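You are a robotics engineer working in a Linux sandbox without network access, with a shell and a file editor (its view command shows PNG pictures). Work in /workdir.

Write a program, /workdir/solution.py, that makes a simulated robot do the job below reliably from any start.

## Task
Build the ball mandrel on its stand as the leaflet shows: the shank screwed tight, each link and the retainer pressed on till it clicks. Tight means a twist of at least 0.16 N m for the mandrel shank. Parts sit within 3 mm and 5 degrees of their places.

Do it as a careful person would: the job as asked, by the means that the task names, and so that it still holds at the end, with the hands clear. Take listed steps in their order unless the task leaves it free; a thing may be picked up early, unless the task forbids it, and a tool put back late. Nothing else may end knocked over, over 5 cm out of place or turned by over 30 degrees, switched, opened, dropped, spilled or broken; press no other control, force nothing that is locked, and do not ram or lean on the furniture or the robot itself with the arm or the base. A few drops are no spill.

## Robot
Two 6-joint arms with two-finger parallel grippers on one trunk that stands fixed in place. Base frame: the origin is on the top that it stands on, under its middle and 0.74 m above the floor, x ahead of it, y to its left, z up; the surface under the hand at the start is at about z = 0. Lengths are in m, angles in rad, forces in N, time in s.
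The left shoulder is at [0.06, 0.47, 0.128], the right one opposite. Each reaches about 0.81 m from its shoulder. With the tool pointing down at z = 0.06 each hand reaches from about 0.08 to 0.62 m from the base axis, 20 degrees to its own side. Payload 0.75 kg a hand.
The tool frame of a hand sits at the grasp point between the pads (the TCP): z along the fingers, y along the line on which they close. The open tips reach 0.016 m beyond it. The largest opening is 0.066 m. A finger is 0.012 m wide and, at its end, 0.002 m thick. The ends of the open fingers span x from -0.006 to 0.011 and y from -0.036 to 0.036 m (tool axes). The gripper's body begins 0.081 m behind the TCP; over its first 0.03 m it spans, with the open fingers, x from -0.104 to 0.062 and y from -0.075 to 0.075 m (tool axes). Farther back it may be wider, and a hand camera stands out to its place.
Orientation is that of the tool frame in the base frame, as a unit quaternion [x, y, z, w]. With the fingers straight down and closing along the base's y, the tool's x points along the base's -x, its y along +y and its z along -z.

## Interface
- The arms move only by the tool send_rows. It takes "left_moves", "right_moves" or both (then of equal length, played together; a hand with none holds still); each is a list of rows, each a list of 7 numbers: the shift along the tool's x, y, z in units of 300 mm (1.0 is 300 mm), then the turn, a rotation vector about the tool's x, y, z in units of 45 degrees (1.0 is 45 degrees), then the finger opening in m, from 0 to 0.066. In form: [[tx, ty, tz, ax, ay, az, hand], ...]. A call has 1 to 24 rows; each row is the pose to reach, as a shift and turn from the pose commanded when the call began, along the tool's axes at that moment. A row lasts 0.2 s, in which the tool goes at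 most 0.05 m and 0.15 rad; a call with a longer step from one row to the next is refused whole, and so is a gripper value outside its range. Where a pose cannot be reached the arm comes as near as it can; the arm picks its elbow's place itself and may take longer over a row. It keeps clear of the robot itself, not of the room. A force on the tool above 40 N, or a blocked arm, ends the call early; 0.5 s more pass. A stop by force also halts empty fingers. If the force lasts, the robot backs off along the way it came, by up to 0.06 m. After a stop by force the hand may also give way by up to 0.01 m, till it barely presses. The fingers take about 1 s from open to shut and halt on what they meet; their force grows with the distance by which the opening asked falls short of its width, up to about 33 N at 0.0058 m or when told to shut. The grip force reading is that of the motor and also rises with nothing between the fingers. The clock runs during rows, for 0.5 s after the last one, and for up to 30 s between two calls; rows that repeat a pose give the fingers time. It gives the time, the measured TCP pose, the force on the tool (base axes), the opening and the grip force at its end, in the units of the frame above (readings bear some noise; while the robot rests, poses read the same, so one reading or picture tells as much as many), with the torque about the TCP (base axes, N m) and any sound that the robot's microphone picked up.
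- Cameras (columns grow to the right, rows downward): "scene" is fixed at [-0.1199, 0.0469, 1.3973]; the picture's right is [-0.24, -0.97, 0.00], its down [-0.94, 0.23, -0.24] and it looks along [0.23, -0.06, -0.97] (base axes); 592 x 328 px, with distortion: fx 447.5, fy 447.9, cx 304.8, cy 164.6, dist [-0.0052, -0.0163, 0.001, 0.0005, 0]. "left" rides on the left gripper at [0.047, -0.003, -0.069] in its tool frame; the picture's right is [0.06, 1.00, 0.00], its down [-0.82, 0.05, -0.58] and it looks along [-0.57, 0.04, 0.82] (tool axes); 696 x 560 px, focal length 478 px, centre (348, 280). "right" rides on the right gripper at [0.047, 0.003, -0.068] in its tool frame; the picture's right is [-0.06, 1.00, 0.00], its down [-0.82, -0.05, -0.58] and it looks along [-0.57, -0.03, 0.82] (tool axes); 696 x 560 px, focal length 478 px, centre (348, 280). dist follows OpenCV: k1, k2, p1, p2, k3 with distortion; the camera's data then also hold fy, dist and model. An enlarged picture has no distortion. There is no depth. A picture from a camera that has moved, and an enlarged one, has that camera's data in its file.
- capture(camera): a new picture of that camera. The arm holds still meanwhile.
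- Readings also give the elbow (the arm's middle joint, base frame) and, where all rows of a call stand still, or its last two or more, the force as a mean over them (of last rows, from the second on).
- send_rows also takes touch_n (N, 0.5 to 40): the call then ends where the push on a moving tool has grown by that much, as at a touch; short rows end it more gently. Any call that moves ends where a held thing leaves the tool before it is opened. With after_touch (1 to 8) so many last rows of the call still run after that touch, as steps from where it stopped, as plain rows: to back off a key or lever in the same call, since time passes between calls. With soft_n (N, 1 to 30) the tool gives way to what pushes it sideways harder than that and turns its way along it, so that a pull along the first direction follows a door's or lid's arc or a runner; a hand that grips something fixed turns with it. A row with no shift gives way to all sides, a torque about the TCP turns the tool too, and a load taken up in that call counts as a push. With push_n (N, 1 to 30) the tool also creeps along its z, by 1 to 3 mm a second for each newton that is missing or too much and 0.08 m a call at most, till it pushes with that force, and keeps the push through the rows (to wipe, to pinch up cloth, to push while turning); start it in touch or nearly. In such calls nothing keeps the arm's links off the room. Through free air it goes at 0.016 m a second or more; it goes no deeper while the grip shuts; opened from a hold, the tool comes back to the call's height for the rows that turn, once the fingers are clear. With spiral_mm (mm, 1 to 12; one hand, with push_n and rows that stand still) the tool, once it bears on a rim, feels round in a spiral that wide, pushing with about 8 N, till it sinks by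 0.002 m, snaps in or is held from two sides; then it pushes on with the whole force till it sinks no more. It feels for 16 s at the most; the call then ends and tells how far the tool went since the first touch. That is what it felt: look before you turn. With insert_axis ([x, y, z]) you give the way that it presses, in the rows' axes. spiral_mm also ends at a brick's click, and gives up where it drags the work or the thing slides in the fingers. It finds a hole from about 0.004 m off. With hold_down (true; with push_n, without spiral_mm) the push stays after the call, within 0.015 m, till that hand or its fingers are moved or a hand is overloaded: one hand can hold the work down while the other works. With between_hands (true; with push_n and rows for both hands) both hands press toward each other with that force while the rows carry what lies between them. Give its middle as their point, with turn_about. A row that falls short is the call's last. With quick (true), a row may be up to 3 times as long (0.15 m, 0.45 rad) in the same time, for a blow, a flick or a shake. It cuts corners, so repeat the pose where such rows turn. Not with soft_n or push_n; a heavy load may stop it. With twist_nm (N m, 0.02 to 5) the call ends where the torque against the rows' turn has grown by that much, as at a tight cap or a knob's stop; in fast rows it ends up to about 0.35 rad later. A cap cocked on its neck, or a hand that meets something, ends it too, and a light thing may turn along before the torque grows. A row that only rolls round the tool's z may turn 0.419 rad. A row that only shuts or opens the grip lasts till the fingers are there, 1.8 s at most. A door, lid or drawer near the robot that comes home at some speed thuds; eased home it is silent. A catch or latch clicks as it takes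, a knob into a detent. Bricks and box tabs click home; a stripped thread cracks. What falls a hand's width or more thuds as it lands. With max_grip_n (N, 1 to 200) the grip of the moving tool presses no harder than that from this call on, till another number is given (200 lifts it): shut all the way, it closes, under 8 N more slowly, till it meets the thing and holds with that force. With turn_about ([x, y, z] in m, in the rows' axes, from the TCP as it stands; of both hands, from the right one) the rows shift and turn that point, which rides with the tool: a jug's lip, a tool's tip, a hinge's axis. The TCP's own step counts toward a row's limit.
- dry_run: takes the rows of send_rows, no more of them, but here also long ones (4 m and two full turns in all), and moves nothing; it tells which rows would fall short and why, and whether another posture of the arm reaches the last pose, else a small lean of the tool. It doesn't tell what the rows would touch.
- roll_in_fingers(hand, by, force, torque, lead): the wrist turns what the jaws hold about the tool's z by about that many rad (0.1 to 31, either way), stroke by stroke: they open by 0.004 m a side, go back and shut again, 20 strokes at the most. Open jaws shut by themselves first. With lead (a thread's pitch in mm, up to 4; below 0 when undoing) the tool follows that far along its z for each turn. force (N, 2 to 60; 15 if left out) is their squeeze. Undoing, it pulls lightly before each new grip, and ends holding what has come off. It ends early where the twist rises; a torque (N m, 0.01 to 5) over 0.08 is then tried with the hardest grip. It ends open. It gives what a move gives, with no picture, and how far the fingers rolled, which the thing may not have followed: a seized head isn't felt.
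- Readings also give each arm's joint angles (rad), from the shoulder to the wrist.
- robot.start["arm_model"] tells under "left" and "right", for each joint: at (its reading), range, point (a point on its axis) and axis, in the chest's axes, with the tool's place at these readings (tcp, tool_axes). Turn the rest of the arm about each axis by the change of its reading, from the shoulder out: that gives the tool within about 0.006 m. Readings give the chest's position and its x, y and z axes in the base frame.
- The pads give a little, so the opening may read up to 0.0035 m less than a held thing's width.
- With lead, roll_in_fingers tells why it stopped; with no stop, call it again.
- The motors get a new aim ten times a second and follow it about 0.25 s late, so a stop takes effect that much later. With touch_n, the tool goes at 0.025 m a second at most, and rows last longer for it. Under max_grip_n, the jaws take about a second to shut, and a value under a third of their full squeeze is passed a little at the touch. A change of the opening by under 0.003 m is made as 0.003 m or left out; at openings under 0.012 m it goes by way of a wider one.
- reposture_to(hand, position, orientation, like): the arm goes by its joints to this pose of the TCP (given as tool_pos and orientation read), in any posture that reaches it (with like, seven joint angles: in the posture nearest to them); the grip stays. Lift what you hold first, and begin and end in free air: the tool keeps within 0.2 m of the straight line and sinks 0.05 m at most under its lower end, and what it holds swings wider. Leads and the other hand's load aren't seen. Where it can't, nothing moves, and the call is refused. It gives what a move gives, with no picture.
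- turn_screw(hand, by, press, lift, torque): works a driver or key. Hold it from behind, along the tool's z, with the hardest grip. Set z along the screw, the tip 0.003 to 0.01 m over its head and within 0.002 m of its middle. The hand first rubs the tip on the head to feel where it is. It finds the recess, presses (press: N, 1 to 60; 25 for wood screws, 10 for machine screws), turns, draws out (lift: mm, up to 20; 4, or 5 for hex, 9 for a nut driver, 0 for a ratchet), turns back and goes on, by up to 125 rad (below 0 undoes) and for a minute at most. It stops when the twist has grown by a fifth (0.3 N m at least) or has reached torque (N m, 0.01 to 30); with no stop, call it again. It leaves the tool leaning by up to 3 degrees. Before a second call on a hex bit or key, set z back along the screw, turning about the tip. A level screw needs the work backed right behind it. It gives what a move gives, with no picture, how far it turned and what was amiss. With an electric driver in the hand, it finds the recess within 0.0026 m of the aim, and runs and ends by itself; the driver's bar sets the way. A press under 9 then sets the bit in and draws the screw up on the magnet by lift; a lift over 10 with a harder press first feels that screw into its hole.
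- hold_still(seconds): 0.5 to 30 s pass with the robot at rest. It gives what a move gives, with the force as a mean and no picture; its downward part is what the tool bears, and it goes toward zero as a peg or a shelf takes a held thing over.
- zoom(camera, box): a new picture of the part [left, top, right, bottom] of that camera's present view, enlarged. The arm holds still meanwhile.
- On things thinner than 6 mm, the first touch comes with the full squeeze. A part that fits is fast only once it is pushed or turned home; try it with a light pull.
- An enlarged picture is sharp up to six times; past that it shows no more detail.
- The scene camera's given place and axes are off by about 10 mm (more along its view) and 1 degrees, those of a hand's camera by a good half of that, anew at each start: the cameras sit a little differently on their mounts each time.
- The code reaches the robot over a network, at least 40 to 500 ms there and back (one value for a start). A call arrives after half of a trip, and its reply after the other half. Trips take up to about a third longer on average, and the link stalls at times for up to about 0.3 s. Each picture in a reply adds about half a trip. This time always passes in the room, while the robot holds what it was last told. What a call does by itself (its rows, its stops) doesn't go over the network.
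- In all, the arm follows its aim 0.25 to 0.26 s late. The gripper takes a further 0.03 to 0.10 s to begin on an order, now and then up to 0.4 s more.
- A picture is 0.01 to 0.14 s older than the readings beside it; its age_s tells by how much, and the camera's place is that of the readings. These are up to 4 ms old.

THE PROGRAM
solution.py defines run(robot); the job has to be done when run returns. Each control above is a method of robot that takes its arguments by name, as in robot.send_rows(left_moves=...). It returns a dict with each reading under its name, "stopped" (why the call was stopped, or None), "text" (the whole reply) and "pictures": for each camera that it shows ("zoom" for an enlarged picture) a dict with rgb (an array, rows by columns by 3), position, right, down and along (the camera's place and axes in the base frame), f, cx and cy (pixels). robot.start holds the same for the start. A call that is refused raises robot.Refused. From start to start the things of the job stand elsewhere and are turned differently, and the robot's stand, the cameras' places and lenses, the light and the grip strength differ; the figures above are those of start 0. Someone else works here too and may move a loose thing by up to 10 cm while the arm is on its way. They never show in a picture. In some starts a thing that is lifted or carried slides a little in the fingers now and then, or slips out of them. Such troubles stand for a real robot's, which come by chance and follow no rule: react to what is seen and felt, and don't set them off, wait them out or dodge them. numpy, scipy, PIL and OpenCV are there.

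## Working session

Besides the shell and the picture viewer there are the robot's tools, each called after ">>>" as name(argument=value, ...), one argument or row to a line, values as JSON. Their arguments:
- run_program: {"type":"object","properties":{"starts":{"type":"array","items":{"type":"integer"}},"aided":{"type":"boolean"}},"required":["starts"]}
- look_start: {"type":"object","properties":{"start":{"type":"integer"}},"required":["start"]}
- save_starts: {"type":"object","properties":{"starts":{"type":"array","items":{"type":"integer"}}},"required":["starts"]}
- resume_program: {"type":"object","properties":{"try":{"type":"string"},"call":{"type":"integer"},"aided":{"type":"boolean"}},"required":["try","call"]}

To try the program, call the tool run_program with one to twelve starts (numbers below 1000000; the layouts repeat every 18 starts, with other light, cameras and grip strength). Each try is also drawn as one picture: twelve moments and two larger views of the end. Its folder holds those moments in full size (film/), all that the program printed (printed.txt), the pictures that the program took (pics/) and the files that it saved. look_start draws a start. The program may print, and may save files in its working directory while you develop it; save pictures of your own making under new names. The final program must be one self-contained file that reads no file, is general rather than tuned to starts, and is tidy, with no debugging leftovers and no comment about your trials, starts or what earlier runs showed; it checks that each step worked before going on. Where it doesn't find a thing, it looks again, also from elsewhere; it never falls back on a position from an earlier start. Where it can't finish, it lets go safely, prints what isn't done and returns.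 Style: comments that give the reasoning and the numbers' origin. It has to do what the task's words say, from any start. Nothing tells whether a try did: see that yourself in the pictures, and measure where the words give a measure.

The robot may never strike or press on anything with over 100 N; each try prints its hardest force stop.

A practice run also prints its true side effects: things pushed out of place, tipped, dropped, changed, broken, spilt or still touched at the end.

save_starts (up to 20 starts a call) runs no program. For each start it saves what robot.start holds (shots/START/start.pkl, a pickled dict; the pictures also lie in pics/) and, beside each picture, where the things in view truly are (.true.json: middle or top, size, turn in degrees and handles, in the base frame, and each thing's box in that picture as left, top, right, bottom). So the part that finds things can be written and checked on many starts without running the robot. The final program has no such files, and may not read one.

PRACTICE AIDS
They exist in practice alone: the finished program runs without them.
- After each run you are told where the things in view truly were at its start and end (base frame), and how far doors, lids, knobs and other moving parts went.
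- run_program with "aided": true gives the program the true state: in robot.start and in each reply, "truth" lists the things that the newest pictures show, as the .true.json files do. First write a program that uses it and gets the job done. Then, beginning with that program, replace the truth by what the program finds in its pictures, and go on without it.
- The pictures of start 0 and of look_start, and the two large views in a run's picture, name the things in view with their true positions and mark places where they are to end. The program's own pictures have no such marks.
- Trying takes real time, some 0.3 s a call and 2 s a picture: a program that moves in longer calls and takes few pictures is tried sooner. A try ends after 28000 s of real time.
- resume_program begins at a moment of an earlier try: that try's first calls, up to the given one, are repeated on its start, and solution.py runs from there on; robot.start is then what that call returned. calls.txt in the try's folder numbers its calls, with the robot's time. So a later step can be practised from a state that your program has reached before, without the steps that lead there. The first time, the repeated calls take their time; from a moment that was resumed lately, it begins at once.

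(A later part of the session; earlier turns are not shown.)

```bash
cd /workdir && cat src/a_geom.py src/b_shapes.py
```

```text
from collections import Counter, namedtuple
from itertools import islice, product

import cv2
import numpy as np
from scipy.optimize import least_squares
from scipy.spatial import ConvexHull
from scipy.spatial.distance import cdist
from scipy.spatial.transform import Rotation

MM = 1e-3
DEG = np.pi / 180
X, Y, UP = np.eye(3)


class Trouble(Exception):
    """A step did not work out; the message says what was seen or felt."""


class Hidden(Trouble):
    """The pictures don't show what was to be measured."""


class Lost(Trouble):
    """A part was looked for from everywhere, in vain."""


# ---------------------------------------------------------------- poses (4 x 4 matrices)

def unit(v):
    v = np.asarray(v, float)
    return v / np.maximum(np.linalg.norm(v, axis=-1, keepdims=True), 1e-12)


def norm(v):
    return float(np.linalg.norm(v))


def rot(vector):
    return Rotation.from_rotvec(vector).as_matrix()


def rotvec(matrix):
    return Rotation.from_matrix(matrix[:3, :3]).as_rotvec()


def frame(place=(0, 0, 0), axes=np.eye(3)):
    pose = np.eye(4)
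    pose[:3, :3], pose[:3, 3] = axes, place
    return pose


def inv(pose):
    return frame(-pose[:3, :3].T @ pose[:3, 3], pose[:3, :3].T)


def put(pose, points):
    return np.asarray(points, float) @ pose[:3, :3].T + pose[:3, 3]


def put_balls(pose, balls):
    return np.c_[put(pose, balls[:, :3]), balls[:, 3]]


def shifted(pose, by):
    return frame(by) @ pose


def turned(pose, by, about):
    return frame(about - rot(by) @ about, rot(by)) @ pose


def swing(a, b):
    """The shortest turn that takes direction a to direction b."""
    axis = np.cross(a, b)
    if norm(axis) < 1e-9 and np.dot(a, b) < 0:
        return np.pi * unit(np.cross(a, [0.3, 0.9, 0.1]))
    return unit(axis) * np.arctan2(norm(axis), np.dot(a, b))


def gap(goal, pose):
    """Shift and turn (base axes) that lead from pose to goal."""
    return np.r_[goal[:3, 3] - pose[:3, 3], rotvec(goal @ inv(pose))]


def moved(pose, step):
    return frame(pose[:3, 3] + step[:3], rot(step[3:]) @ pose[:3, :3])


def heading(angle):
    return np.array([np.cos(angle), np.sin(angle), 0.0])


def bearing(v):
    return float(np.arctan2(v[1], v[0]))


def wrap(angle):
    return (angle + np.pi) % (2 * np.pi) - np.pi


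def flat(pose):
    """The pose set level on the table."""
    return frame([*pose[:2, 3], 0], rot(bearing(pose[:3, 0]) * UP))


def tool_axes(yaw, pitch):
    """Fingers down, then pitched toward the heading yaw; the hand camera trails behind them."""
    return rot(yaw * UP) @ rot(-pitch * Y) @ np.diag([-1.0, 1.0, -1.0])


# ---------------------------------------------------------------- shapes
# A shape gives the edges that an eye sees of it, and tells which points it hides.

class Lathe:
    """A turned body. Its profile lists (radius, height) in mm, from the bottom round the
    outside to the top; a third entry marks a corner that shows no line (smooth shading)."""

    CELL = 0.1 * MM

    def __init__(self, profile):
        self.r, self.z = np.array([p[:2] for p in profile], float).T * MM
        self.sharp = np.array([len(p) == 2 for p in profile])
        self.radius, self.height = self.r.max(), self.z.max()
        self.middle = np.array([0, 0, (self.z.min() + self.height) / 2])
        corners = np.round(np.c_[self.r, self.z - self.z.min()] / self.CELL).astype(np.int32) + [0, 2]
        corners[corners[:, 0] == 0, 0] = -3
        solid = np.zeros(corners.max(0)[::-1] + 3, np.uint8)
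        # Shrunk by a cell, so that a point on the surface does not hide itself.
        self.solid = cv2.erode(cv2.fillPoly(solid, [corners], 1), np.ones((3, 3), np.uint8)) > 0
        # Its bulk as a row of balls (x, y, z, radius) along the axis.
        rows = np.linspace(0, len(solid), 2 * int(self.height / 0.012 + 1) + 1).astype(int)[1::2]
        self.balls = np.array([[0, 0, self.z.min() + row * self.CELL,
                                np.flatnonzero(self.solid[row]).max() * self.CELL + MM] for row in rows])
        self.bulk = np.average(self.balls[:, :3], 0, self.balls[:, 3] ** 2)

    def edges(self, eye, spacing):
        r, z = self.r, self.z
        dr, dz = np.diff(r), np.diff(z)
        away, height = np.hypot(eye[0], eye[1]), eye[2]
        points, tangents = [], []
        for k in np.flatnonzero(r > 0):
            count = max(8, int(2 * np.pi * r[k] / spacing))
            phi = (np.arange(count) + 0.5) * 2 * np.pi / count
            before, after = (dz[j] * (away * np.cos(phi) - r[j]) > dr[j] * (height - z[j])
                             for j in (max(k - 1, 0), min(k, len(dr) - 1)))
            phi = phi[(before | after) if self.sharp[k] else (before ^ after)]
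            points.append(np.c_[r[k] * np.cos(phi), r[k] * np.sin(phi), z[k] + 0 * phi])
            tangents.append(np.c_[-np.sin(phi), np.cos(phi), 0 * phi])
        for k in np.flatnonzero(dz > 0):
            # Outline of a cone: where its surface turns away from the eye.
            cos = (r[k] - dr[k] * (z[k] - height) / dz[k]) / max(away, 1e-9)
            count = int(np.hypot(dr[k], dz[k]) / spacing + 0.5)
            if abs(cos) < 1 and count:
                t = (np.arange(count)[:, None] + 0.5) / count
                for side in (-1, 1):
                    out = np.array([cos, side * np.sqrt(1 - cos * cos), 0])
                    points.append((r[k] + t * dr[k]) * out + (z[k] + t * dz[k]) * UP)
                    tangents.append(np.tile(unit(dr[k] * out + dz[k] * UP), (count, 1)))
        spin = rot(bearing(eye) * UP).T
        points, tangents = np.vstack(points) @ spin, np.vstack(tangents) @ spin
        seen = ~self.hides(eye, points)
        return points[seen], tangents[seen]

    def hides(self, eye, points):
        way = unit(eye - points)
        # Fine steps off the point itself, even ones through the body's bounding ball.
        reach = np.hypot(self.radius, self.height - self.middle[2])
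        through = ((self.middle - points) * way).sum(1)[:, None] + np.linspace(-reach, reach, 30)
        steps = np.c_[np.tile(np.geomspace(0.4, 6, 8) * MM, (len(points), 1)), through]
        steps = np.clip(steps, 0.4 * MM, np.linalg.norm(eye - points, axis=1)[:, None])
        on_ray = points[:, None] + steps[..., None] * way[:, None]
        rows = np.round((on_ray[..., 2] - self.z.min()) / self.CELL).astype(int) + 2
        cols = np.round(np.hypot(on_ray[..., 0], on_ray[..., 1]) / self.CELL).astype(int)
        last_row, last_col = np.array(self.solid.shape) - 1
        return self.solid[np.clip(rows, 0, last_row), np.minimum(cols, last_col)].any(1)


def along_lines(corners, spacing):
    """Points and tangents along an open line through the corners."""
    points, tangents = [], []
    for a, b in zip(corners[:-1], corners[1:]):
        count = max(1, int(norm(b - a) / spacing + 0.5))
        points.append(a + (np.arange(count)[:, None] + 0.5) / count * (b - a))
        tangents.append(np.tile(unit(b - a), (count, 1)))
    return np.vstack(points), np.vstack(tangents)


class Lines:
    """Edges that are seen from every side."""

    def __init__(self, *lines):
        self.lines = lines

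    def edges(self, eye, spacing):
        return tuple(map(np.vstack, zip(*(along_lines(line, spacing) for line in self.lines))))

    def hides(self, eye, points):
        return np.zeros(len(points), bool)


class Block:
    """A convex body that only hides."""

    def __init__(self, corners):
        self.planes = ConvexHull(corners).equations

    def edges(self, eye, spacing):
        return np.zeros((0, 3)), np.zeros((0, 3))

    def hides(self, eye, points):
        start = points @ self.planes[:, :3].T + self.planes[:, 3]
        rate = (eye - points) @ self.planes[:, :3].T
        cross = -start / np.where(abs(rate) < 1e-12, 1e-12, rate)
        enter = np.where(rate < 0, cross, 0).max(1)
        leave = np.where(rate >= 0, cross, 1).min(1)
        return np.maximum(enter, 0) < np.minimum(leave, 1)


class Plate(Lines):
    """The stand's plate, 80 x 120 x 12 mm. Its rounded rims show no crisp line, so only the
    outline counts: 1 mm over the foot of the sides that face the eye, 1 mm under the top of the others."""

    def __init__(self):
        super().__init__(np.array([[-40, -60, 1], [40, -60, 1], [40, 60, 1], [-40, 60, 1], [-40, -60, 1]]) * MM)

    def edges(self, eye, spacing):
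        points, tangents = super().edges(eye, 2 * spacing)
        faces_eye = ((eye - points) * np.cross(tangents, UP)).sum(1) > 0
        points[~faces_eye, 2] = 11.2 * MM
        return points, tangents


class Group:
    """Shapes at fixed poses in one frame, which hide each other."""

    def __init__(self, members):
        self.members = list(members)

    def edges(self, eye, spacing):
        found = []
        for shape, pose in self.members:
            points, tangents = shape.edges(put(inv(pose), eye), spacing)
            points, tangents = put(pose, points), tangents @ pose[:3, :3].T
            seen = ~Group(m for m in self.members if m[1] is not pose).hides(eye, points)
            found.append((points[seen], tangents[seen]))
        return tuple(map(np.vstack, zip(*found)))

    def hides(self, eye, points):
        hidden = np.zeros(len(points), bool)
        for shape, pose in self.members if len(points) else ():
            back = inv(pose)
            hidden |= shape.hides(put(back, eye), put(back, points))
        return hidden


# The parts' profiles, measured from close pictures of them.
SOFT = "smooth"


def pin(foot, ball):
    """The 16 mm shaft that takes a ball, and the ball end (of that radius) on top of it."""
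    return [(8, foot), (8, foot + 16.8), (6.8, foot + 18), (0.72 * ball, foot + 18),
            (0.72 * ball, foot + 20, SOFT), (ball, foot + 22.5, SOFT), (ball, foot + 25, SOFT),
            (0.6 * ball, foot + 28), (0, foot + 28)]


def link(socket, ball):
    return Lathe([(0, 11), (socket, 11, SOFT), (socket, 1.2), (socket + 1.1, 0), (11.1, 0), (12, 0.9),
                  (12, 13.1), (11.1, 14)] + pin(14, ball))


SHAPES = {
    "shank": Lathe([(0, 18), (6.3, 18, SOFT), (6.3, 1.1), (7.4, 0), (18, 0), (19, 1), (19, 59), (18, 60, SOFT)]
                   + pin(60, 5.5)),
    "steel link": link(6.0, 5.0),
    "black link": link(5.3, 4.0),
    "ball": Lathe([(8.2, 16, SOFT), (8.2, 1), (9.2, 0), (16.7, 0), (18.1, 4.1, SOFT), (18.65, 8.5, SOFT),
                   (18.1, 12.9, SOFT), (16.7, 17), (9.2, 17), (8.2, 16)]),
    "retainer": Lathe([(0, 11), (4.3, 11, SOFT), (4.3, 1), (5.3, 0), (12, 0), (12, 12.5, SOFT), (10.5, 16),
                       (6, 17.5, SOFT), (0, 18)]),
}
POST_TOP, STUD_TOP = 40 * MM, 56 * MM
THREAD = [(6 if k % 2 else 4.9, 40 + 0.96 * k, SOFT) for k in range(14)]
POST = Lathe([(0, 12), (20, 12), (20, 20), (13, 22), (13, 40)] + THREAD + [(4.9, 53.5), (4.9, 56), (0, 56)])
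HEXAGON = np.array([heading(k * np.pi / 3) for k in range(7)]) * 7.1 * MM
BOLTS = Lines(*(HEXAGON + np.array([x, y, 16]) * MM for x in (-27, 27) for y in (-47, 47)))
STAND = Group([(Plate(), frame()), (BOLTS, frame()), (POST, frame())])

# The leaflet is an A3 page that leans back on a strut; its y axis points to the back. Whatever
# stands behind it is out of sight, so its bulk takes in a good stretch there.
PAGE = np.array([[-210, -97, 0], [210, -97, 0], [210, 42, 265], [-210, 42, 265]]) * MM
LEAFLET_BULK = np.vstack([PAGE, PAGE * [1, 0, 1] + 0.35 * Y])

# One finger in tool axes (mm; y from half the opening): its outline as the hand camera sees
# it, and the corners of its bulk.
FINGER_OUTLINE = np.array([[13.5, 12.2, -8.3], [8.5, 1.5, 16.2], [8.7, -0.1, 15.9], [-1.2, -0.1, 15.9],
                           [-17.1, 4.9, -22.5]]) * MM
FINGER_BULK = np.array([[9, -0.3, 16.5], [9, 1.9, 16.5], [-1.6, -0.3, 16.5], [-1.6, 1.9, 16.5],
                        [24, 5, -55], [23, 32, -55], [-31, 8, -55], [-28, 32, -55]]) * MM


def both_fingers(corners, opening):
    return [(corners + opening / 2 * Y) * [1, side, 1] for side in (-1, 1)]
```

```bash
cd /workdir && cat src/c_vision.py src/d_chain.py src/e_arm.py
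```

```text
# ---------------------------------------------------------------- fitting shapes to pictures

class View:
    """A picture with its camera's pose (columns: right, down, along) and what blocks its sight."""

    def __init__(self, picture, pose=None):
        self.rgb, self.f = picture["rgb"], picture["f"]
        self.centre = np.array([picture["cx"], picture["cy"]]) - 0.5
        if "dist" in picture:
            plain = np.array([[self.f, 0, self.centre[0]], [0, self.f, self.centre[1]], [0, 0, 1]])
            lens = plain.copy()
            lens[1, 1] = picture.get("fy", self.f)
            self.rgb = cv2.undistort(self.rgb, lens, np.array(picture["dist"], float), None, plain)
        self.pose = camera_pose(picture) if pose is None else pose
        self.size = np.array(self.rgb.shape[1::-1])
        self.smooth = cv2.GaussianBlur(self.rgb.astype(np.float32), (0, 0), 0.8)
        self.blockers = []
        self.maps = {}

    @property
    def eye(self):
        return self.pose[:3, 3]

    def depth(self, points):
        return (points - self.eye) @ self.pose[:3, 2]

    def project(self, points):
        local = (points - self.eye) @ self.pose[:3, :3]
        return self.centre + self.f * local[..., :2] / np.maximum(local[..., 2:], 1e-3)

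    def ray(self, pixels):
        flat = (np.asarray(pixels, float) - self.centre) / self.f
        return np.concatenate([flat, np.ones_like(flat[..., :1])], -1) @ self.pose[:3, :3].T

    def on_level(self, pixels, height):
        ray = self.ray(pixels)
        return self.eye + ray * (height - self.eye[2]) / np.minimum(ray[..., 2:], -1e-3)

    def inside(self, pixels, margin=3):
        return ((pixels > margin) & (pixels < self.size - 1 - margin)).all(-1)

    def clear(self, points):
        return ~Group(self.blockers).hides(self.eye, points)

    def colours(self, pixels):
        pixels = np.asarray(pixels, np.float32)
        flat = pixels.reshape(-1, 1, 2) if pixels.ndim < 3 else pixels
        found = cv2.remap(self.smooth, flat, None, cv2.INTER_LINEAR, borderMode=cv2.BORDER_REPLICATE)
        return found.reshape(pixels.shape[:-1] + (3,))

    def edge_maps(self, shrink):
        """For eight directions, how clearly an edge faces that way (0 to 1), at 1 / shrink size."""
        if shrink not in self.maps:
            small = cv2.resize(self.smooth, None, fx=1 / shrink, fy=1 / shrink, interpolation=cv2.INTER_AREA)
            dx, dy = (cv2.Sobel(small, cv2.CV_32F, k, 1 - k) / 8 for k in (1, 0))
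            xx, yy, xy = (dx * dx).sum(2), (dy * dy).sum(2), (dx * dy).sum(2)
            power = (xx + yy) / (cv2.blur(small.mean(2), (7, 7)) + 25) ** 2
            strength, double = power / (power + 0.07 ** 2), np.arctan2(2 * xy, xx - yy)
            maps = np.array([strength * np.maximum(np.cos(double - k * np.pi / 4), 0) ** 2 for k in range(8)])
            # Less the mean over all directions, so that mere clutter scores nothing.
            self.maps[shrink] = np.array([cv2.GaussianBlur(m, (0, 0), 0.8) for m in maps - maps.mean(0)],
                                         np.float32)
        return self.maps[shrink]


def camera_pose(picture):
    axes = np.array([picture[k] for k in ("right", "down", "along")], float).T
    return frame(picture["position"], Rotation.from_matrix(axes).as_matrix())


def take_picture(robot, camera, pose, at, field):
    """A picture from a camera at that pose; with at, enlarged round that point till it is field (m) high."""
    lens = robot.start["pictures"][camera]
    size = np.array(lens["rgb"].shape[1::-1])
    local = UP if at is None else put(inv(pose), at)
    zoom = 1 if at is None else min(6, size[1] / lens["f"] * local[2] / field)
    if zoom < 1.3:
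        return robot.capture(camera=camera)["pictures"][camera]
    middle = np.array([lens["cx"], lens["cy"]]) + lens["f"] * local[:2] / local[2]
    corner = np.clip(middle - size / zoom / 2, 0, size - size / zoom)
    return robot.zoom(camera=camera, box=[int(v) for v in (*corner, *(corner + size / zoom))])["pictures"]["zoom"]


class Scene:
    """The fixed camera."""

    def __init__(self, robot):
        self.robot, self.pose = robot, camera_pose(robot.start["pictures"]["scene"])

    def look(self, at=None, field=None):
        return View(take_picture(self.robot, "scene", self.pose, at, field), self.pose)


def outline(view, shape, pose, spacing, everything=False):
    """A shape's edge points in sight: places, pixels and the edges' normals in the picture."""
    points, tangents = shape.edges(put(inv(pose), view.eye), spacing)
    points, tangents = put(pose, points), tangents @ pose[:3, :3].T
    pixels = view.project(points)
    along = unit(view.project(points + 0.1 * MM * tangents) - pixels)
    keep = view.depth(points) > 0.02
    if not everything:
        keep &= view.inside(pixels) & view.clear(points)
    # Rims that fall together in the picture, as those of a chamfer seen from afar, count once.
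    cell = spacing * view.f / max(np.mean(view.depth(points)), 0.02) if len(points) else 1
    crowd = (cdist(pixels, pixels) < 0.8 * cell) & (abs(along @ along.T) > 0.8)
    keep &= crowd.sum(1) * (0.618 * np.arange(len(points)) % 1) < 1
    return points[keep], pixels[keep], along[keep, ::-1] * [1, -1]


def search(view, shape, poses, pivot, reach, grain):
    """Slides each of the poses across the picture by up to reach (m), in steps of about grain (m).
    Gives the best (score, pose) pairs, best first; the pivot (shape axes) keeps its depth."""
    found = []
    shrink = max(1, int(round(grain * view.f / view.depth(put(poses[0], pivot)))))
    maps = view.edge_maps(shrink)
    for pose in poses:
        middle = put(pose, pivot)
        depth = view.depth(middle)
        _, pixels, normals = outline(view, shape, pose, 1.5 * grain, everything=reach > 15 * MM)
        span = int(reach * view.f / max(depth, 0.02) / shrink) + 1
        total = np.zeros((2 * span + 1, 2 * span + 1), np.float32)
        faces = np.round(np.arctan2(normals[:, 1], normals[:, 0]) / (np.pi / 8)).astype(int) % 8
        for (u, v), k in zip(np.round((pixels + 0.5) / shrink - 0.5).astype(int) - span, faces):
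            top, left = max(-v, 0), max(-u, 0)
            patch = maps[k, v + top:max(v + 2 * span + 1, 0), u + left:max(u + 2 * span + 1, 0)]
            total[top:top + patch.shape[0], left:left + patch.shape[1]] += patch
        peaks = np.argwhere(total == cv2.dilate(total, np.ones((3, 3), np.uint8)))
        for v, u in peaks[np.argsort(-total[tuple(peaks.T)])[:3 if len(poses) < 4 else 1]]:
            by = view.pose[:3, :2] @ np.array([u - span, v - span]) * shrink * depth / view.f
            # The part is turned with the ray that leads to it, so that it looks the same there.
            new = turned(shifted(pose, by), swing(middle - view.eye, middle + by - view.eye), middle + by)
            found.append((total[v, u] / max(len(pixels), 10), new))
    return sorted(found, key=lambda item: -item[0])


def nearest_edges(view, pixels, normals, width):
    """How far along each normal (px) the picture's nearest clear edge lies, and how clear it is."""
    steps = np.arange(-2.5 * width - 1.5, 2.5 * width + 1.6, 0.5)
    line = pixels[:, None] + steps[:, None] * normals[:, None]
    side = (normals[:, ::-1] * [1, -1])[:, None]
    strips = np.array([view.colours(line + k * side) for k in (-3, -1.5, 0, 1.5, 3)])
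    colours = strips.mean(0)
    # Contrast relative to the brightness there, less what runs across the edge's direction.
    level = colours.mean((1, 2))[:, None] + 25
    slope = np.linalg.norm(np.gradient(colours, 0.5, axis=1), axis=2) / level
    aslant = np.linalg.norm(strips[3] - strips[1], axis=2) / 3 / level
    clarity = np.clip((slope - aslant - 0.015) / 0.05, 0, 1)
    peak = (slope[:, 1:-1] >= slope[:, :-2]) & (slope[:, 1:-1] > slope[:, 2:])
    merit = peak * (clarity * np.minimum(slope, 0.2) ** 0.5)[:, 1:-1] * np.exp(-0.5 * (steps[1:-1] / width) ** 2)
    rows, best = np.arange(len(pixels)), merit.argmax(1) + 1
    before, at, after = (slope[rows, best + k] for k in (-1, 0, 1))
    fine = np.clip(0.5 * (before - after) / np.minimum(before - 2 * at + after, -1e-9), -0.5, 0.5)
    return steps[best] + 0.5 * fine, clarity[rows, best] * (merit.max(1) > 0)


# A fitted pose, the share of its edges that were found, the place of its pivot, and the length (m)
# of its edges in sight.
Fit = namedtuple("Fit", "pose score pivot length")


def support(fit):
    """Edges found count for a fit, edges missed against it, and those out of sight not at all."""
    return (fit.score - 0.45) * fit.length


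def refine(view, shape, pose, pivot, prior, spread, spacing, widths=(5, 4, 3, 2, 1.5, 1.2, 1, 1)):
    """Pulls a pose onto the picture's edges. spread is the doubt about the prior pose: six
    deviations (base axes) of the pivot's place and of the turn."""
    belief = np.diag(1 / np.asarray(spread, float) ** 2)
    for width in widths:
        points, pixels, normals = outline(view, shape, pose, spacing)
        if len(points) < 12:
            return Fit(pose, 0.0, put(pose, pivot), 0.0)
        offsets, clarity = nearest_edges(view, pixels, normals, width)
        middle = put(pose, pivot)
        plane = np.c_[normals * view.f, -((pixels - view.centre) * normals).sum(1)]
        pull = plane @ view.pose[:3, :3].T / view.depth(points)[:, None]
        slopes = np.c_[pull, np.cross(points - middle, pull)]
        back = np.r_[put(prior, pivot) - middle, rotvec(prior @ inv(pose))]
        step = np.zeros(6)
        for _ in range(4):
            # Neighbouring points share their errors: together they count as 60 of half a pixel.
            trust = clarity / (1 + ((offsets - slopes @ step) / (0.7 * width)) ** 2)
            trust *= min(1, 60 / len(points)) / (0.5 * width) ** 2
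            weight = slopes.T @ (slopes * trust[:, None])
            step = np.linalg.solve(weight + belief, slopes.T @ (trust * offsets) + belief @ back)
        pose = shifted(turned(pose, step[3:], middle), step[:3])
    score = float(np.mean(clarity * (abs(offsets - slopes @ step) < 1.2)))
    return Fit(pose, score, put(pose, pivot), len(points) * spacing)


def locate(view, shape, guesses, pivot, reach, spread, tries=3, grain=0.6 * MM):
    """The best fit of a shape within reach (m, across the picture) of any of the guessed poses."""
    grain = max(grain, 2.5 * view.depth(put(guesses[0], pivot)) / view.f)
    found = search(view, shape, guesses, pivot, reach, grain)
    return max((refine(view, shape, pose, pivot, pose, spread, 1.2 * grain) for _, pose in found[:tries]),
               key=lambda fit: fit.score)


def doubt(place, turn):
    return np.r_[np.broadcast_to(place, 3) * MM, np.broadcast_to(turn, 3) * DEG]


def at_depths(view, pose, pivot, steps):
    """The pose moved along its line of sight by each of the steps (mm)."""
    return [shifted(pose, unit(put(pose, pivot) - view.eye) * step * MM) for step in steps]


# ---------------------------------------------------------------- an arm's kinematics

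class Chain:
    """The six joints that move, from robot.start["arm_model"], as they lie at zero readings:
    waist, shoulder and elbow place the wrist, where the axes of the last three meet."""

    MOVING = [0, 1, 3, 4, 5, 6]

    def __init__(self, model, chest):
        self.range = np.array(model["range"])[self.MOVING]
        axes, points, back = [], [], chest
        for j in self.MOVING:
            axes.append(np.round(back[:3, :3] @ model["axis"][j]))
            points.append(put(back, model["point"][j]))
            back = turned(back, -model["at"][j] * axes[-1], points[-1])
        self.axes, self.points = np.array(axes), np.array(points)
        self.tool = frame(put(back, model["tcp"]))
        self.shoulder, elbow, self.wrist = self.points[[1, 2, 4]]
        self.upper, self.lean = norm(elbow - self.shoulder), np.arctan2(*(elbow - self.shoulder)[[0, 2]])
        self.fore, self.hand = norm(self.wrist - elbow), norm(self.tool[:3, 3] - self.wrist)

    def links(self, joints):
        """For each joint, how all beyond it has moved from the zero posture."""
        poses, pose = [], np.eye(4)
        for angle, axis, point in zip(joints, self.axes, self.points):
            turn = cv2.Rodrigues(angle * axis)[0]
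            pose = pose @ frame(point - turn @ point, turn)
            poses.append(pose)
        return poses

    def forward(self, joints):
        return self.links(joints)[-1] @ self.tool

    def jacobian(self, joints, point=(0, 0, 0)):
        """How a point (tool axes) shifts and the tool turns with each joint."""
        links = self.links(joints)
        tcp = put(links[-1] @ self.tool, point)
        axes = np.array([link[:3, :3] @ axis for link, axis in zip(links, self.axes)])
        points = np.array([put(link, point) for link, point in zip(links, self.points)])
        return np.c_[np.cross(axes, tcp - points), axes].T

    def inverse(self, pose, near=None):
        """Joints for a tool pose, elbow up; of the wrist's two ways the one nearer to near.
        None where the arm is too short."""
        wrist = pose[:3, 3] - self.hand * pose[:3, 2] - self.shoulder
        span = norm(wrist)
        cos = (span ** 2 - self.upper ** 2 - self.fore ** 2) / (2 * self.upper * self.fore)
        if abs(cos) >= 1:
            return None
        bend = np.arccos(cos)
        waist = bearing(wrist)
        shoulder = (np.arctan2(np.hypot(*wrist[:2]), wrist[2]) - self.lean
                    - np.arctan2(self.fore * np.sin(bend), self.upper + self.fore * cos))
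        elbow = bend + self.lean
        rest = (cv2.Rodrigues(waist * UP)[0] @ cv2.Rodrigues((shoulder + elbow) * Y)[0]).T @ pose[:3, :3]
        roll, tilt = np.arctan2(rest[1, 2], rest[0, 2]), np.arccos(np.clip(rest[2, 2], -1, 1))
        spin = np.arctan2(rest[2, 1], -rest[2, 0])
        ways = np.array([[waist, shoulder, elbow, roll, tilt, spin],
                         [waist, shoulder, elbow, wrap(roll + np.pi), -tilt, wrap(spin + np.pi)]]) * self.axes.sum(1)
        return ways[0] if near is None else min(ways, key=lambda way: abs(way - near)[3:].sum())

    def room(self, joints):
        """How far (rad) the joints are from their limits."""
        return float(np.minimum(joints - self.range[:, 0], self.range[:, 1] - joints).min())


# ---------------------------------------------------------------- one arm with its camera

OPEN = 0.066
TIPS = np.array([4, 0, 16]) * MM    # the middle of the fingertips in tool axes
STIFFNESS = 230                     # N m for each rad by which a joint is held off its aim
ROW_SHIFT, ROW_TURN, ROWS = 0.3, np.pi / 4, 24
# The hand's bulk as balls (x, y, z, radius in mm, tool axes): rail, camera, the housing
# opposite it, motor and wrist; and one finger (y from half the opening).
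HAND_BALLS = np.array([[0, y, -88, 24] for y in (-58, -29, 0, 29, 58)]
                      + [[53, 0, -79, 14], [-88, -13, -112, 22], [-88, 13, -112, 22], [-58, 0, -125, 22],
                         [-5, 0, -122, 35], [0, 0, -160, 35], [0, 0, -200, 42]]) * MM
FINGER_BALLS = np.array([[3.5, 0, 10, 5], [2.5, 3, -1, 8], [1, 7, -16, 13], [-1, 13, -35, 20],
                         [-3, 17, -56, 26]]) * MM
FINGER_COUNT = 2 * len(FINGER_BALLS)


class Arm:
    """Poses are true ones: the readings corrected by the joints' zero errors. Only aim, the
    pose last commanded, is kept in the robot's own terms."""

    def __init__(self, robot, name):
        self.robot, self.name = robot, name
        self.side = 1 if name == "left" else -1
        start = robot.start
        self.chain = Chain(start["arm_model"][name], frame(start["chest position"]))
        self.errors = np.zeros(6)
        self.take_readings(start)
        self.aim = self.reading
        self.grip = min(self.opening, OPEN)
        self.mount = inv(self.reading) @ camera_pose(start["pictures"][name])   # the camera, in tool axes
        self.held = None        # the part in the fingers, its pose in tool axes
        self.exit = None        # at close quarters: the pose and the opening for a straight way out
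        self.heard = ""
        self.cut_short = False
        self.stuck = 0

    def take_readings(self, reply):
        self.reading = frame(reply[self.name + "_tool_pos"],
                             Rotation.from_quat(reply[self.name + "_orientation"]).as_matrix())
        self.read_joints = np.array(reply[self.name + "_joint angles"])[Chain.MOVING]
        self.opening = reply[self.name + "_gripper_width"]
        self.wrench = np.r_[reply.get(self.name + "_mean force", reply[self.name + "_ft_force"]),
                            reply[self.name + "_ft_torque"]]

    def corrected(self, reading, read_joints, errors):
        return self.chain.forward(read_joints + errors) @ inv(self.chain.forward(read_joints)) @ reading

    @property
    def pose(self):
        return self.corrected(self.reading, self.read_joints, self.errors)

    @property
    def joints(self):
        return self.read_joints + self.errors

    @property
    def rolled(self):
        """The last joint's angle, counted about the tool's z: clockwise as the hand sees it."""
        return self.joints[5] * self.chain.axes[5, 2]

    @property
    def pushing(self):
        """The downward push (N) that the moment about the shoulder's axis stands for. The elbow's friction,
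        which reads as a large force along the arm, hardly blurs it."""
        slopes = self.chain.jacobian(self.joints)[:, 1]
        return float(slopes @ self.wrench / min(slopes[2], -0.1))

    @property
    def twisting(self):
        """The torque (N m) against a roll about the tool's z."""
        return float(-self.wrench[3:] @ self.pose[:3, 2])

    def as_read(self, joints):
        return self.chain.forward(joints - self.errors)

    def solve(self, pose, margin=0.1):
        """Joints for a pose, if the arm works well there: off its limits, not quite stretched,
        and with the wrist bent, since a straight wrist has to whirl for small corrections."""
        joints = self.chain.inverse(pose)
        if joints is None or self.chain.room(joints - self.errors) < margin:
            return None
        return joints if joints[4] > 0.2 + margin and joints[2] > self.chain.lean + 0.2 + margin else None

    def balls(self, joints, opening=None, load=None):
        """The arm's bulk as balls (x, y, z, radius), with a load's (in tool axes) if given."""
        opening = self.opening if opening is None else opening
        links = self.chain.links(joints)
        tool = links[-1] @ self.chain.tool
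        local = np.vstack([(FINGER_BALLS + [0, opening / 2, 0, 0]) * [1, side, 1, 1] for side in (-1, 1)]
                          + [HAND_BALLS] + ([] if load is None else [load]))
        elbow, wrist = put(links[1], self.chain.points[2]), put(links[2], self.chain.wrist)
        limbs = np.vstack([np.linspace(elbow, wrist, 7)[:-1], np.linspace(elbow, self.chain.shoulder, 6)[1:3]])
        return np.vstack([put_balls(tool, local), np.c_[limbs, np.full(len(limbs), 0.04)]])

    def rows(self, aims):
        rows, turn = [], np.zeros(3)
        for step in (inv(self.aim) @ aim for aim in aims):
            # Past half a turn the rotation vector has to grow on; the short way round is another move.
            least = rotvec(step)
            turn = min(least, least - 2 * np.pi * unit(least), key=lambda way: norm(way - turn))
            rows.append(np.r_[step[:3, 3] / ROW_SHIFT, turn / ROW_TURN, self.grip].tolist())
        return {self.name + "_moves": rows}

    def send(self, aims, **options):
        """Runs through the aims. After a stop or a shortfall the robot's aim is about where
        the tool stands, and the rest is left out."""
        self.stuck = 0
        for first in range(0, len(aims), ROWS):
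            batch = aims[first:first + ROWS]
            reply = self.robot.send_rows(**self.rows(batch), **options)
            self.take_readings(reply)
            self.cut_short = bool(reply["stopped"]) or "out of reach" in reply["text"]
            self.heard += str(reply.get("heard") or "")
            self.aim = self.reading if self.cut_short else batch[-1]
            if self.cut_short or reply.get("heard"): log("  !!", self.name, short(reply))  #DEV
            if self.held is not None and self.grip == 0 and self.opening < 0.004:
                kind, self.held = self.held.kind, None
                raise Trouble("the %s slipped out of the fingers" % kind)
            if self.cut_short:
                break

    def step(self, by, pace=0.03, rest=1, **options):
        """Moves the aim by a shift and turn (base axes), in a straight line."""
        count = int(max(norm(by[:3]) / pace, norm(by[3:]) / 0.12)) + 1
        aims = [moved(self.aim, by * (k + 1) / count) for k in range(count)]
        self.send(aims + aims[-1:] * rest, **options)

    def roll(self, angle, lead=0.0, rest=1, **options):
        """Turns the last joint alone, while the tool advances by lead (m) a turn."""
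        count = int(abs(angle) / 0.4) + 1
        aims = [self.aim @ frame(part * lead / (2 * np.pi) * UP, rot(part * UP))
                for part in np.linspace(0, angle, count + 1)[1:]]
        self.send(aims + aims[-1:] * rest, **options)

    def relax(self):
        """Takes the aim back to where the tool stands, so that it no longer presses or twists."""
        self.step(gap(self.reading, self.aim), pace=0.008)

    def miss(self, goal):
        """Shift and turn that are lacking for a pose. With a part in hand, its mouth is what counts."""
        mouth = np.eye(4) if self.held is None else frame(self.held.pose[:3, 3])
        return gap(goal @ mouth, self.pose @ mouth)

    def lead(self, by, pace, **options):
        """Moves the aim by an angle for each joint."""
        aimed = self.chain.inverse(self.aim, self.read_joints)
        if aimed is None:
            raise Trouble("the %s arm is too short for a move" % self.name)
        self.step(gap(self.chain.forward(aimed + by), self.chain.forward(aimed)), pace, **options)

    def bear(self, goal, force):
        """Adds a force (N, base axes) to the push of the fingertips, and keeps them over their place
        in a pose. An aim moved along the force would also tilt and shift the soft arm, so each joint
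        is led by its own share of the load."""
        slopes = self.chain.jacobian(self.joints, TIPS)
        miss = gap(goal @ frame(TIPS), self.pose @ frame(TIPS)) * [1, 1, 0, 1, 1, 0]
        self.lead(0.8 * np.linalg.solve(slopes, miss) + force @ slopes[:3] / STIFFNESS, 0.003, rest=3)

    def nudge(self, goal, slack=0.0, pace=0.01, **options):
        """Leads the aim on by what each joint lacks for the goal. Shoulder and elbow have much friction
        and move in jerks: they are left alone for small errors (slack: m of height), which the
        other joints make up for. The shoulder gets a larger lead while it doesn't follow."""
        before = self.chain.inverse(self.reading, self.read_joints)
        wanted = self.chain.inverse(goal, self.joints)
        if wanted is None or before is None:
            raise Trouble("the %s arm is too short for a move" % self.name)
        lack = wanted - self.chain.inverse(self.pose, self.joints)
        used = abs(lack) >= [0, slack / 0.5, 0.01, 0, 0, 0]
        if not used.all():
            mouth = np.zeros(3) if self.held is None else self.held.pose[:3, 3]
            slopes = self.chain.jacobian(wanted, mouth) / doubt((0.3, 0.3, 0.5 + slack / MM), (0.7, 0.7, 1.5))[:, None]
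            lack[used], lack[~used] = np.linalg.lstsq(slopes[:, used], slopes @ lack, rcond=0.02)[0], 0
        lead = lack - 0.25 * np.clip(lack, -0.02, 0.02)
        if self.stuck * lack[1] > 0:
            lead[1] += np.clip(lack[1], -0.006, 0.006)
        self.lead(lead, pace, **options)
        gone = self.read_joints[1] - before[1]
        self.stuck = np.sign(lack[1]) if gone * np.sign(lack[1]) < 0.3 * abs(lack[1]) else 0

    def settle(self, goal, level=1.0, height=1.5, tries=12, pace=0.01):
        """Creeps up on a pose till it is within so many mm of it, sideways and in height.
        Friction and load read as up to some 12 N. A harder push means that something is in the way;
        a harder pull, that a part binds on its pin, from which it works loose when given time."""
        for attempt in range(tries + 1):
            miss = self.miss(goal)
            if norm(miss[:2]) < level * MM and abs(miss[2]) < height * MM and norm(miss[3:5]) < 1.2 * DEG:
                return True
            if self.pushing < -16 and miss[2] > 0 and attempt % 3 < 2:
                self.send([self.aim] * 12)
            elif attempt < tries:
                self.nudge(goal, 0.7 * height * MM, pace)
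                if self.cut_short or (self.pushing > 16 and miss[2] < 0):
                    raise Trouble("the %s hand met something" % self.name)
        log("  unsettled", fmt(miss), level, height)  #DEV
        return False

    def travel(self, path):
        """Follows straight lines in the joints through the postures of a path. Fast joints read as
        a force on the tool, which with the heavy shank in hand soon comes to the robot's limit."""
        heavy = self.held is not None and self.held.kind == "shank"
        pace = np.array([0.06, 0.025, 0.035, 0.1, 0.1, 0.1] if heavy else [0.09, 0.055, 0.07, 0.2, 0.2, 0.2])
        aims, last = [], self.joints
        for joints in path:
            # The straighter the elbow, the larger the force that its friction reads as.
            bend = np.clip((min(joints[2], last[2]) - self.chain.lean) / 0.7, 0.4, 1)
            count = int((abs(joints - last) / pace / bend).max()) + 1
            while True:
                poses = [self.as_read(between) for between in np.linspace(last, joints, count + 1)]
                steps = np.array([gap(b, a) for a, b in zip(poses, poses[1:])])
                if (np.linalg.norm(steps.reshape(-1, 2, 3), axis=2) < [0.04, 0.13]).all():
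                    break
                count += 1
            # The arm trails its aim and would cut the corner without a pause there.
            aims += poses[1:] + poses[-1:]
            last = joints
        # The aim leads the tool by some millimetres, so the first row is a short one.
        self.send([moved(self.aim, gap(aims[0], self.aim) / 2)] + aims)
        if self.cut_short:
            raise Trouble("the %s arm was stopped on its way" % self.name)

    def allows(self, path):
        """Whether the robot would follow a path: it keeps its own distance from its body."""
        stops = [self.joints] + list(path)
        count = ROWS // len(path)
        aims = [self.as_read(a + (b - a) * (k + 1) / count) for a, b in zip(stops, stops[1:]) for k in range(count)]
        try:
            return "fall short" not in self.robot.dry_run(**self.rows(aims))["text"]
        except self.robot.Refused:
            return True

    def fingers(self, opening, **options):
        self.grip = min(opening, OPEN)
        self.send([self.aim] * 2, **options)

    def look(self, at=None, field=None):
        camera = self.pose @ self.mount
        view = View(take_picture(self.robot, self.name, camera, at, field), camera)
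        view.blockers = [(Block(corners), self.pose) for corners in both_fingers(FINGER_BULK, self.opening)]
        return view

    def find_mount(self, picture):
        """Where the camera sits on the hand, from the open fingers' outline in its picture."""
        view = View(picture, self.mount)
        shape = Lines(*both_fingers(FINGER_OUTLINE, self.opening))
        found = search(view, shape, at_depths(view, frame(), TIPS, range(-24, 25, 2)), TIPS, 15 * MM, 0.6 * MM)
        fit = max((refine(view, shape, pose, TIPS, frame(), doubt(8, 0.4), MM) for _, pose in found[:3]),
                  key=lambda fit: fit.score)
        if fit.score > 0.8:
            self.mount = inv(fit.pose) @ self.mount
        return fit.score > 0.8
```

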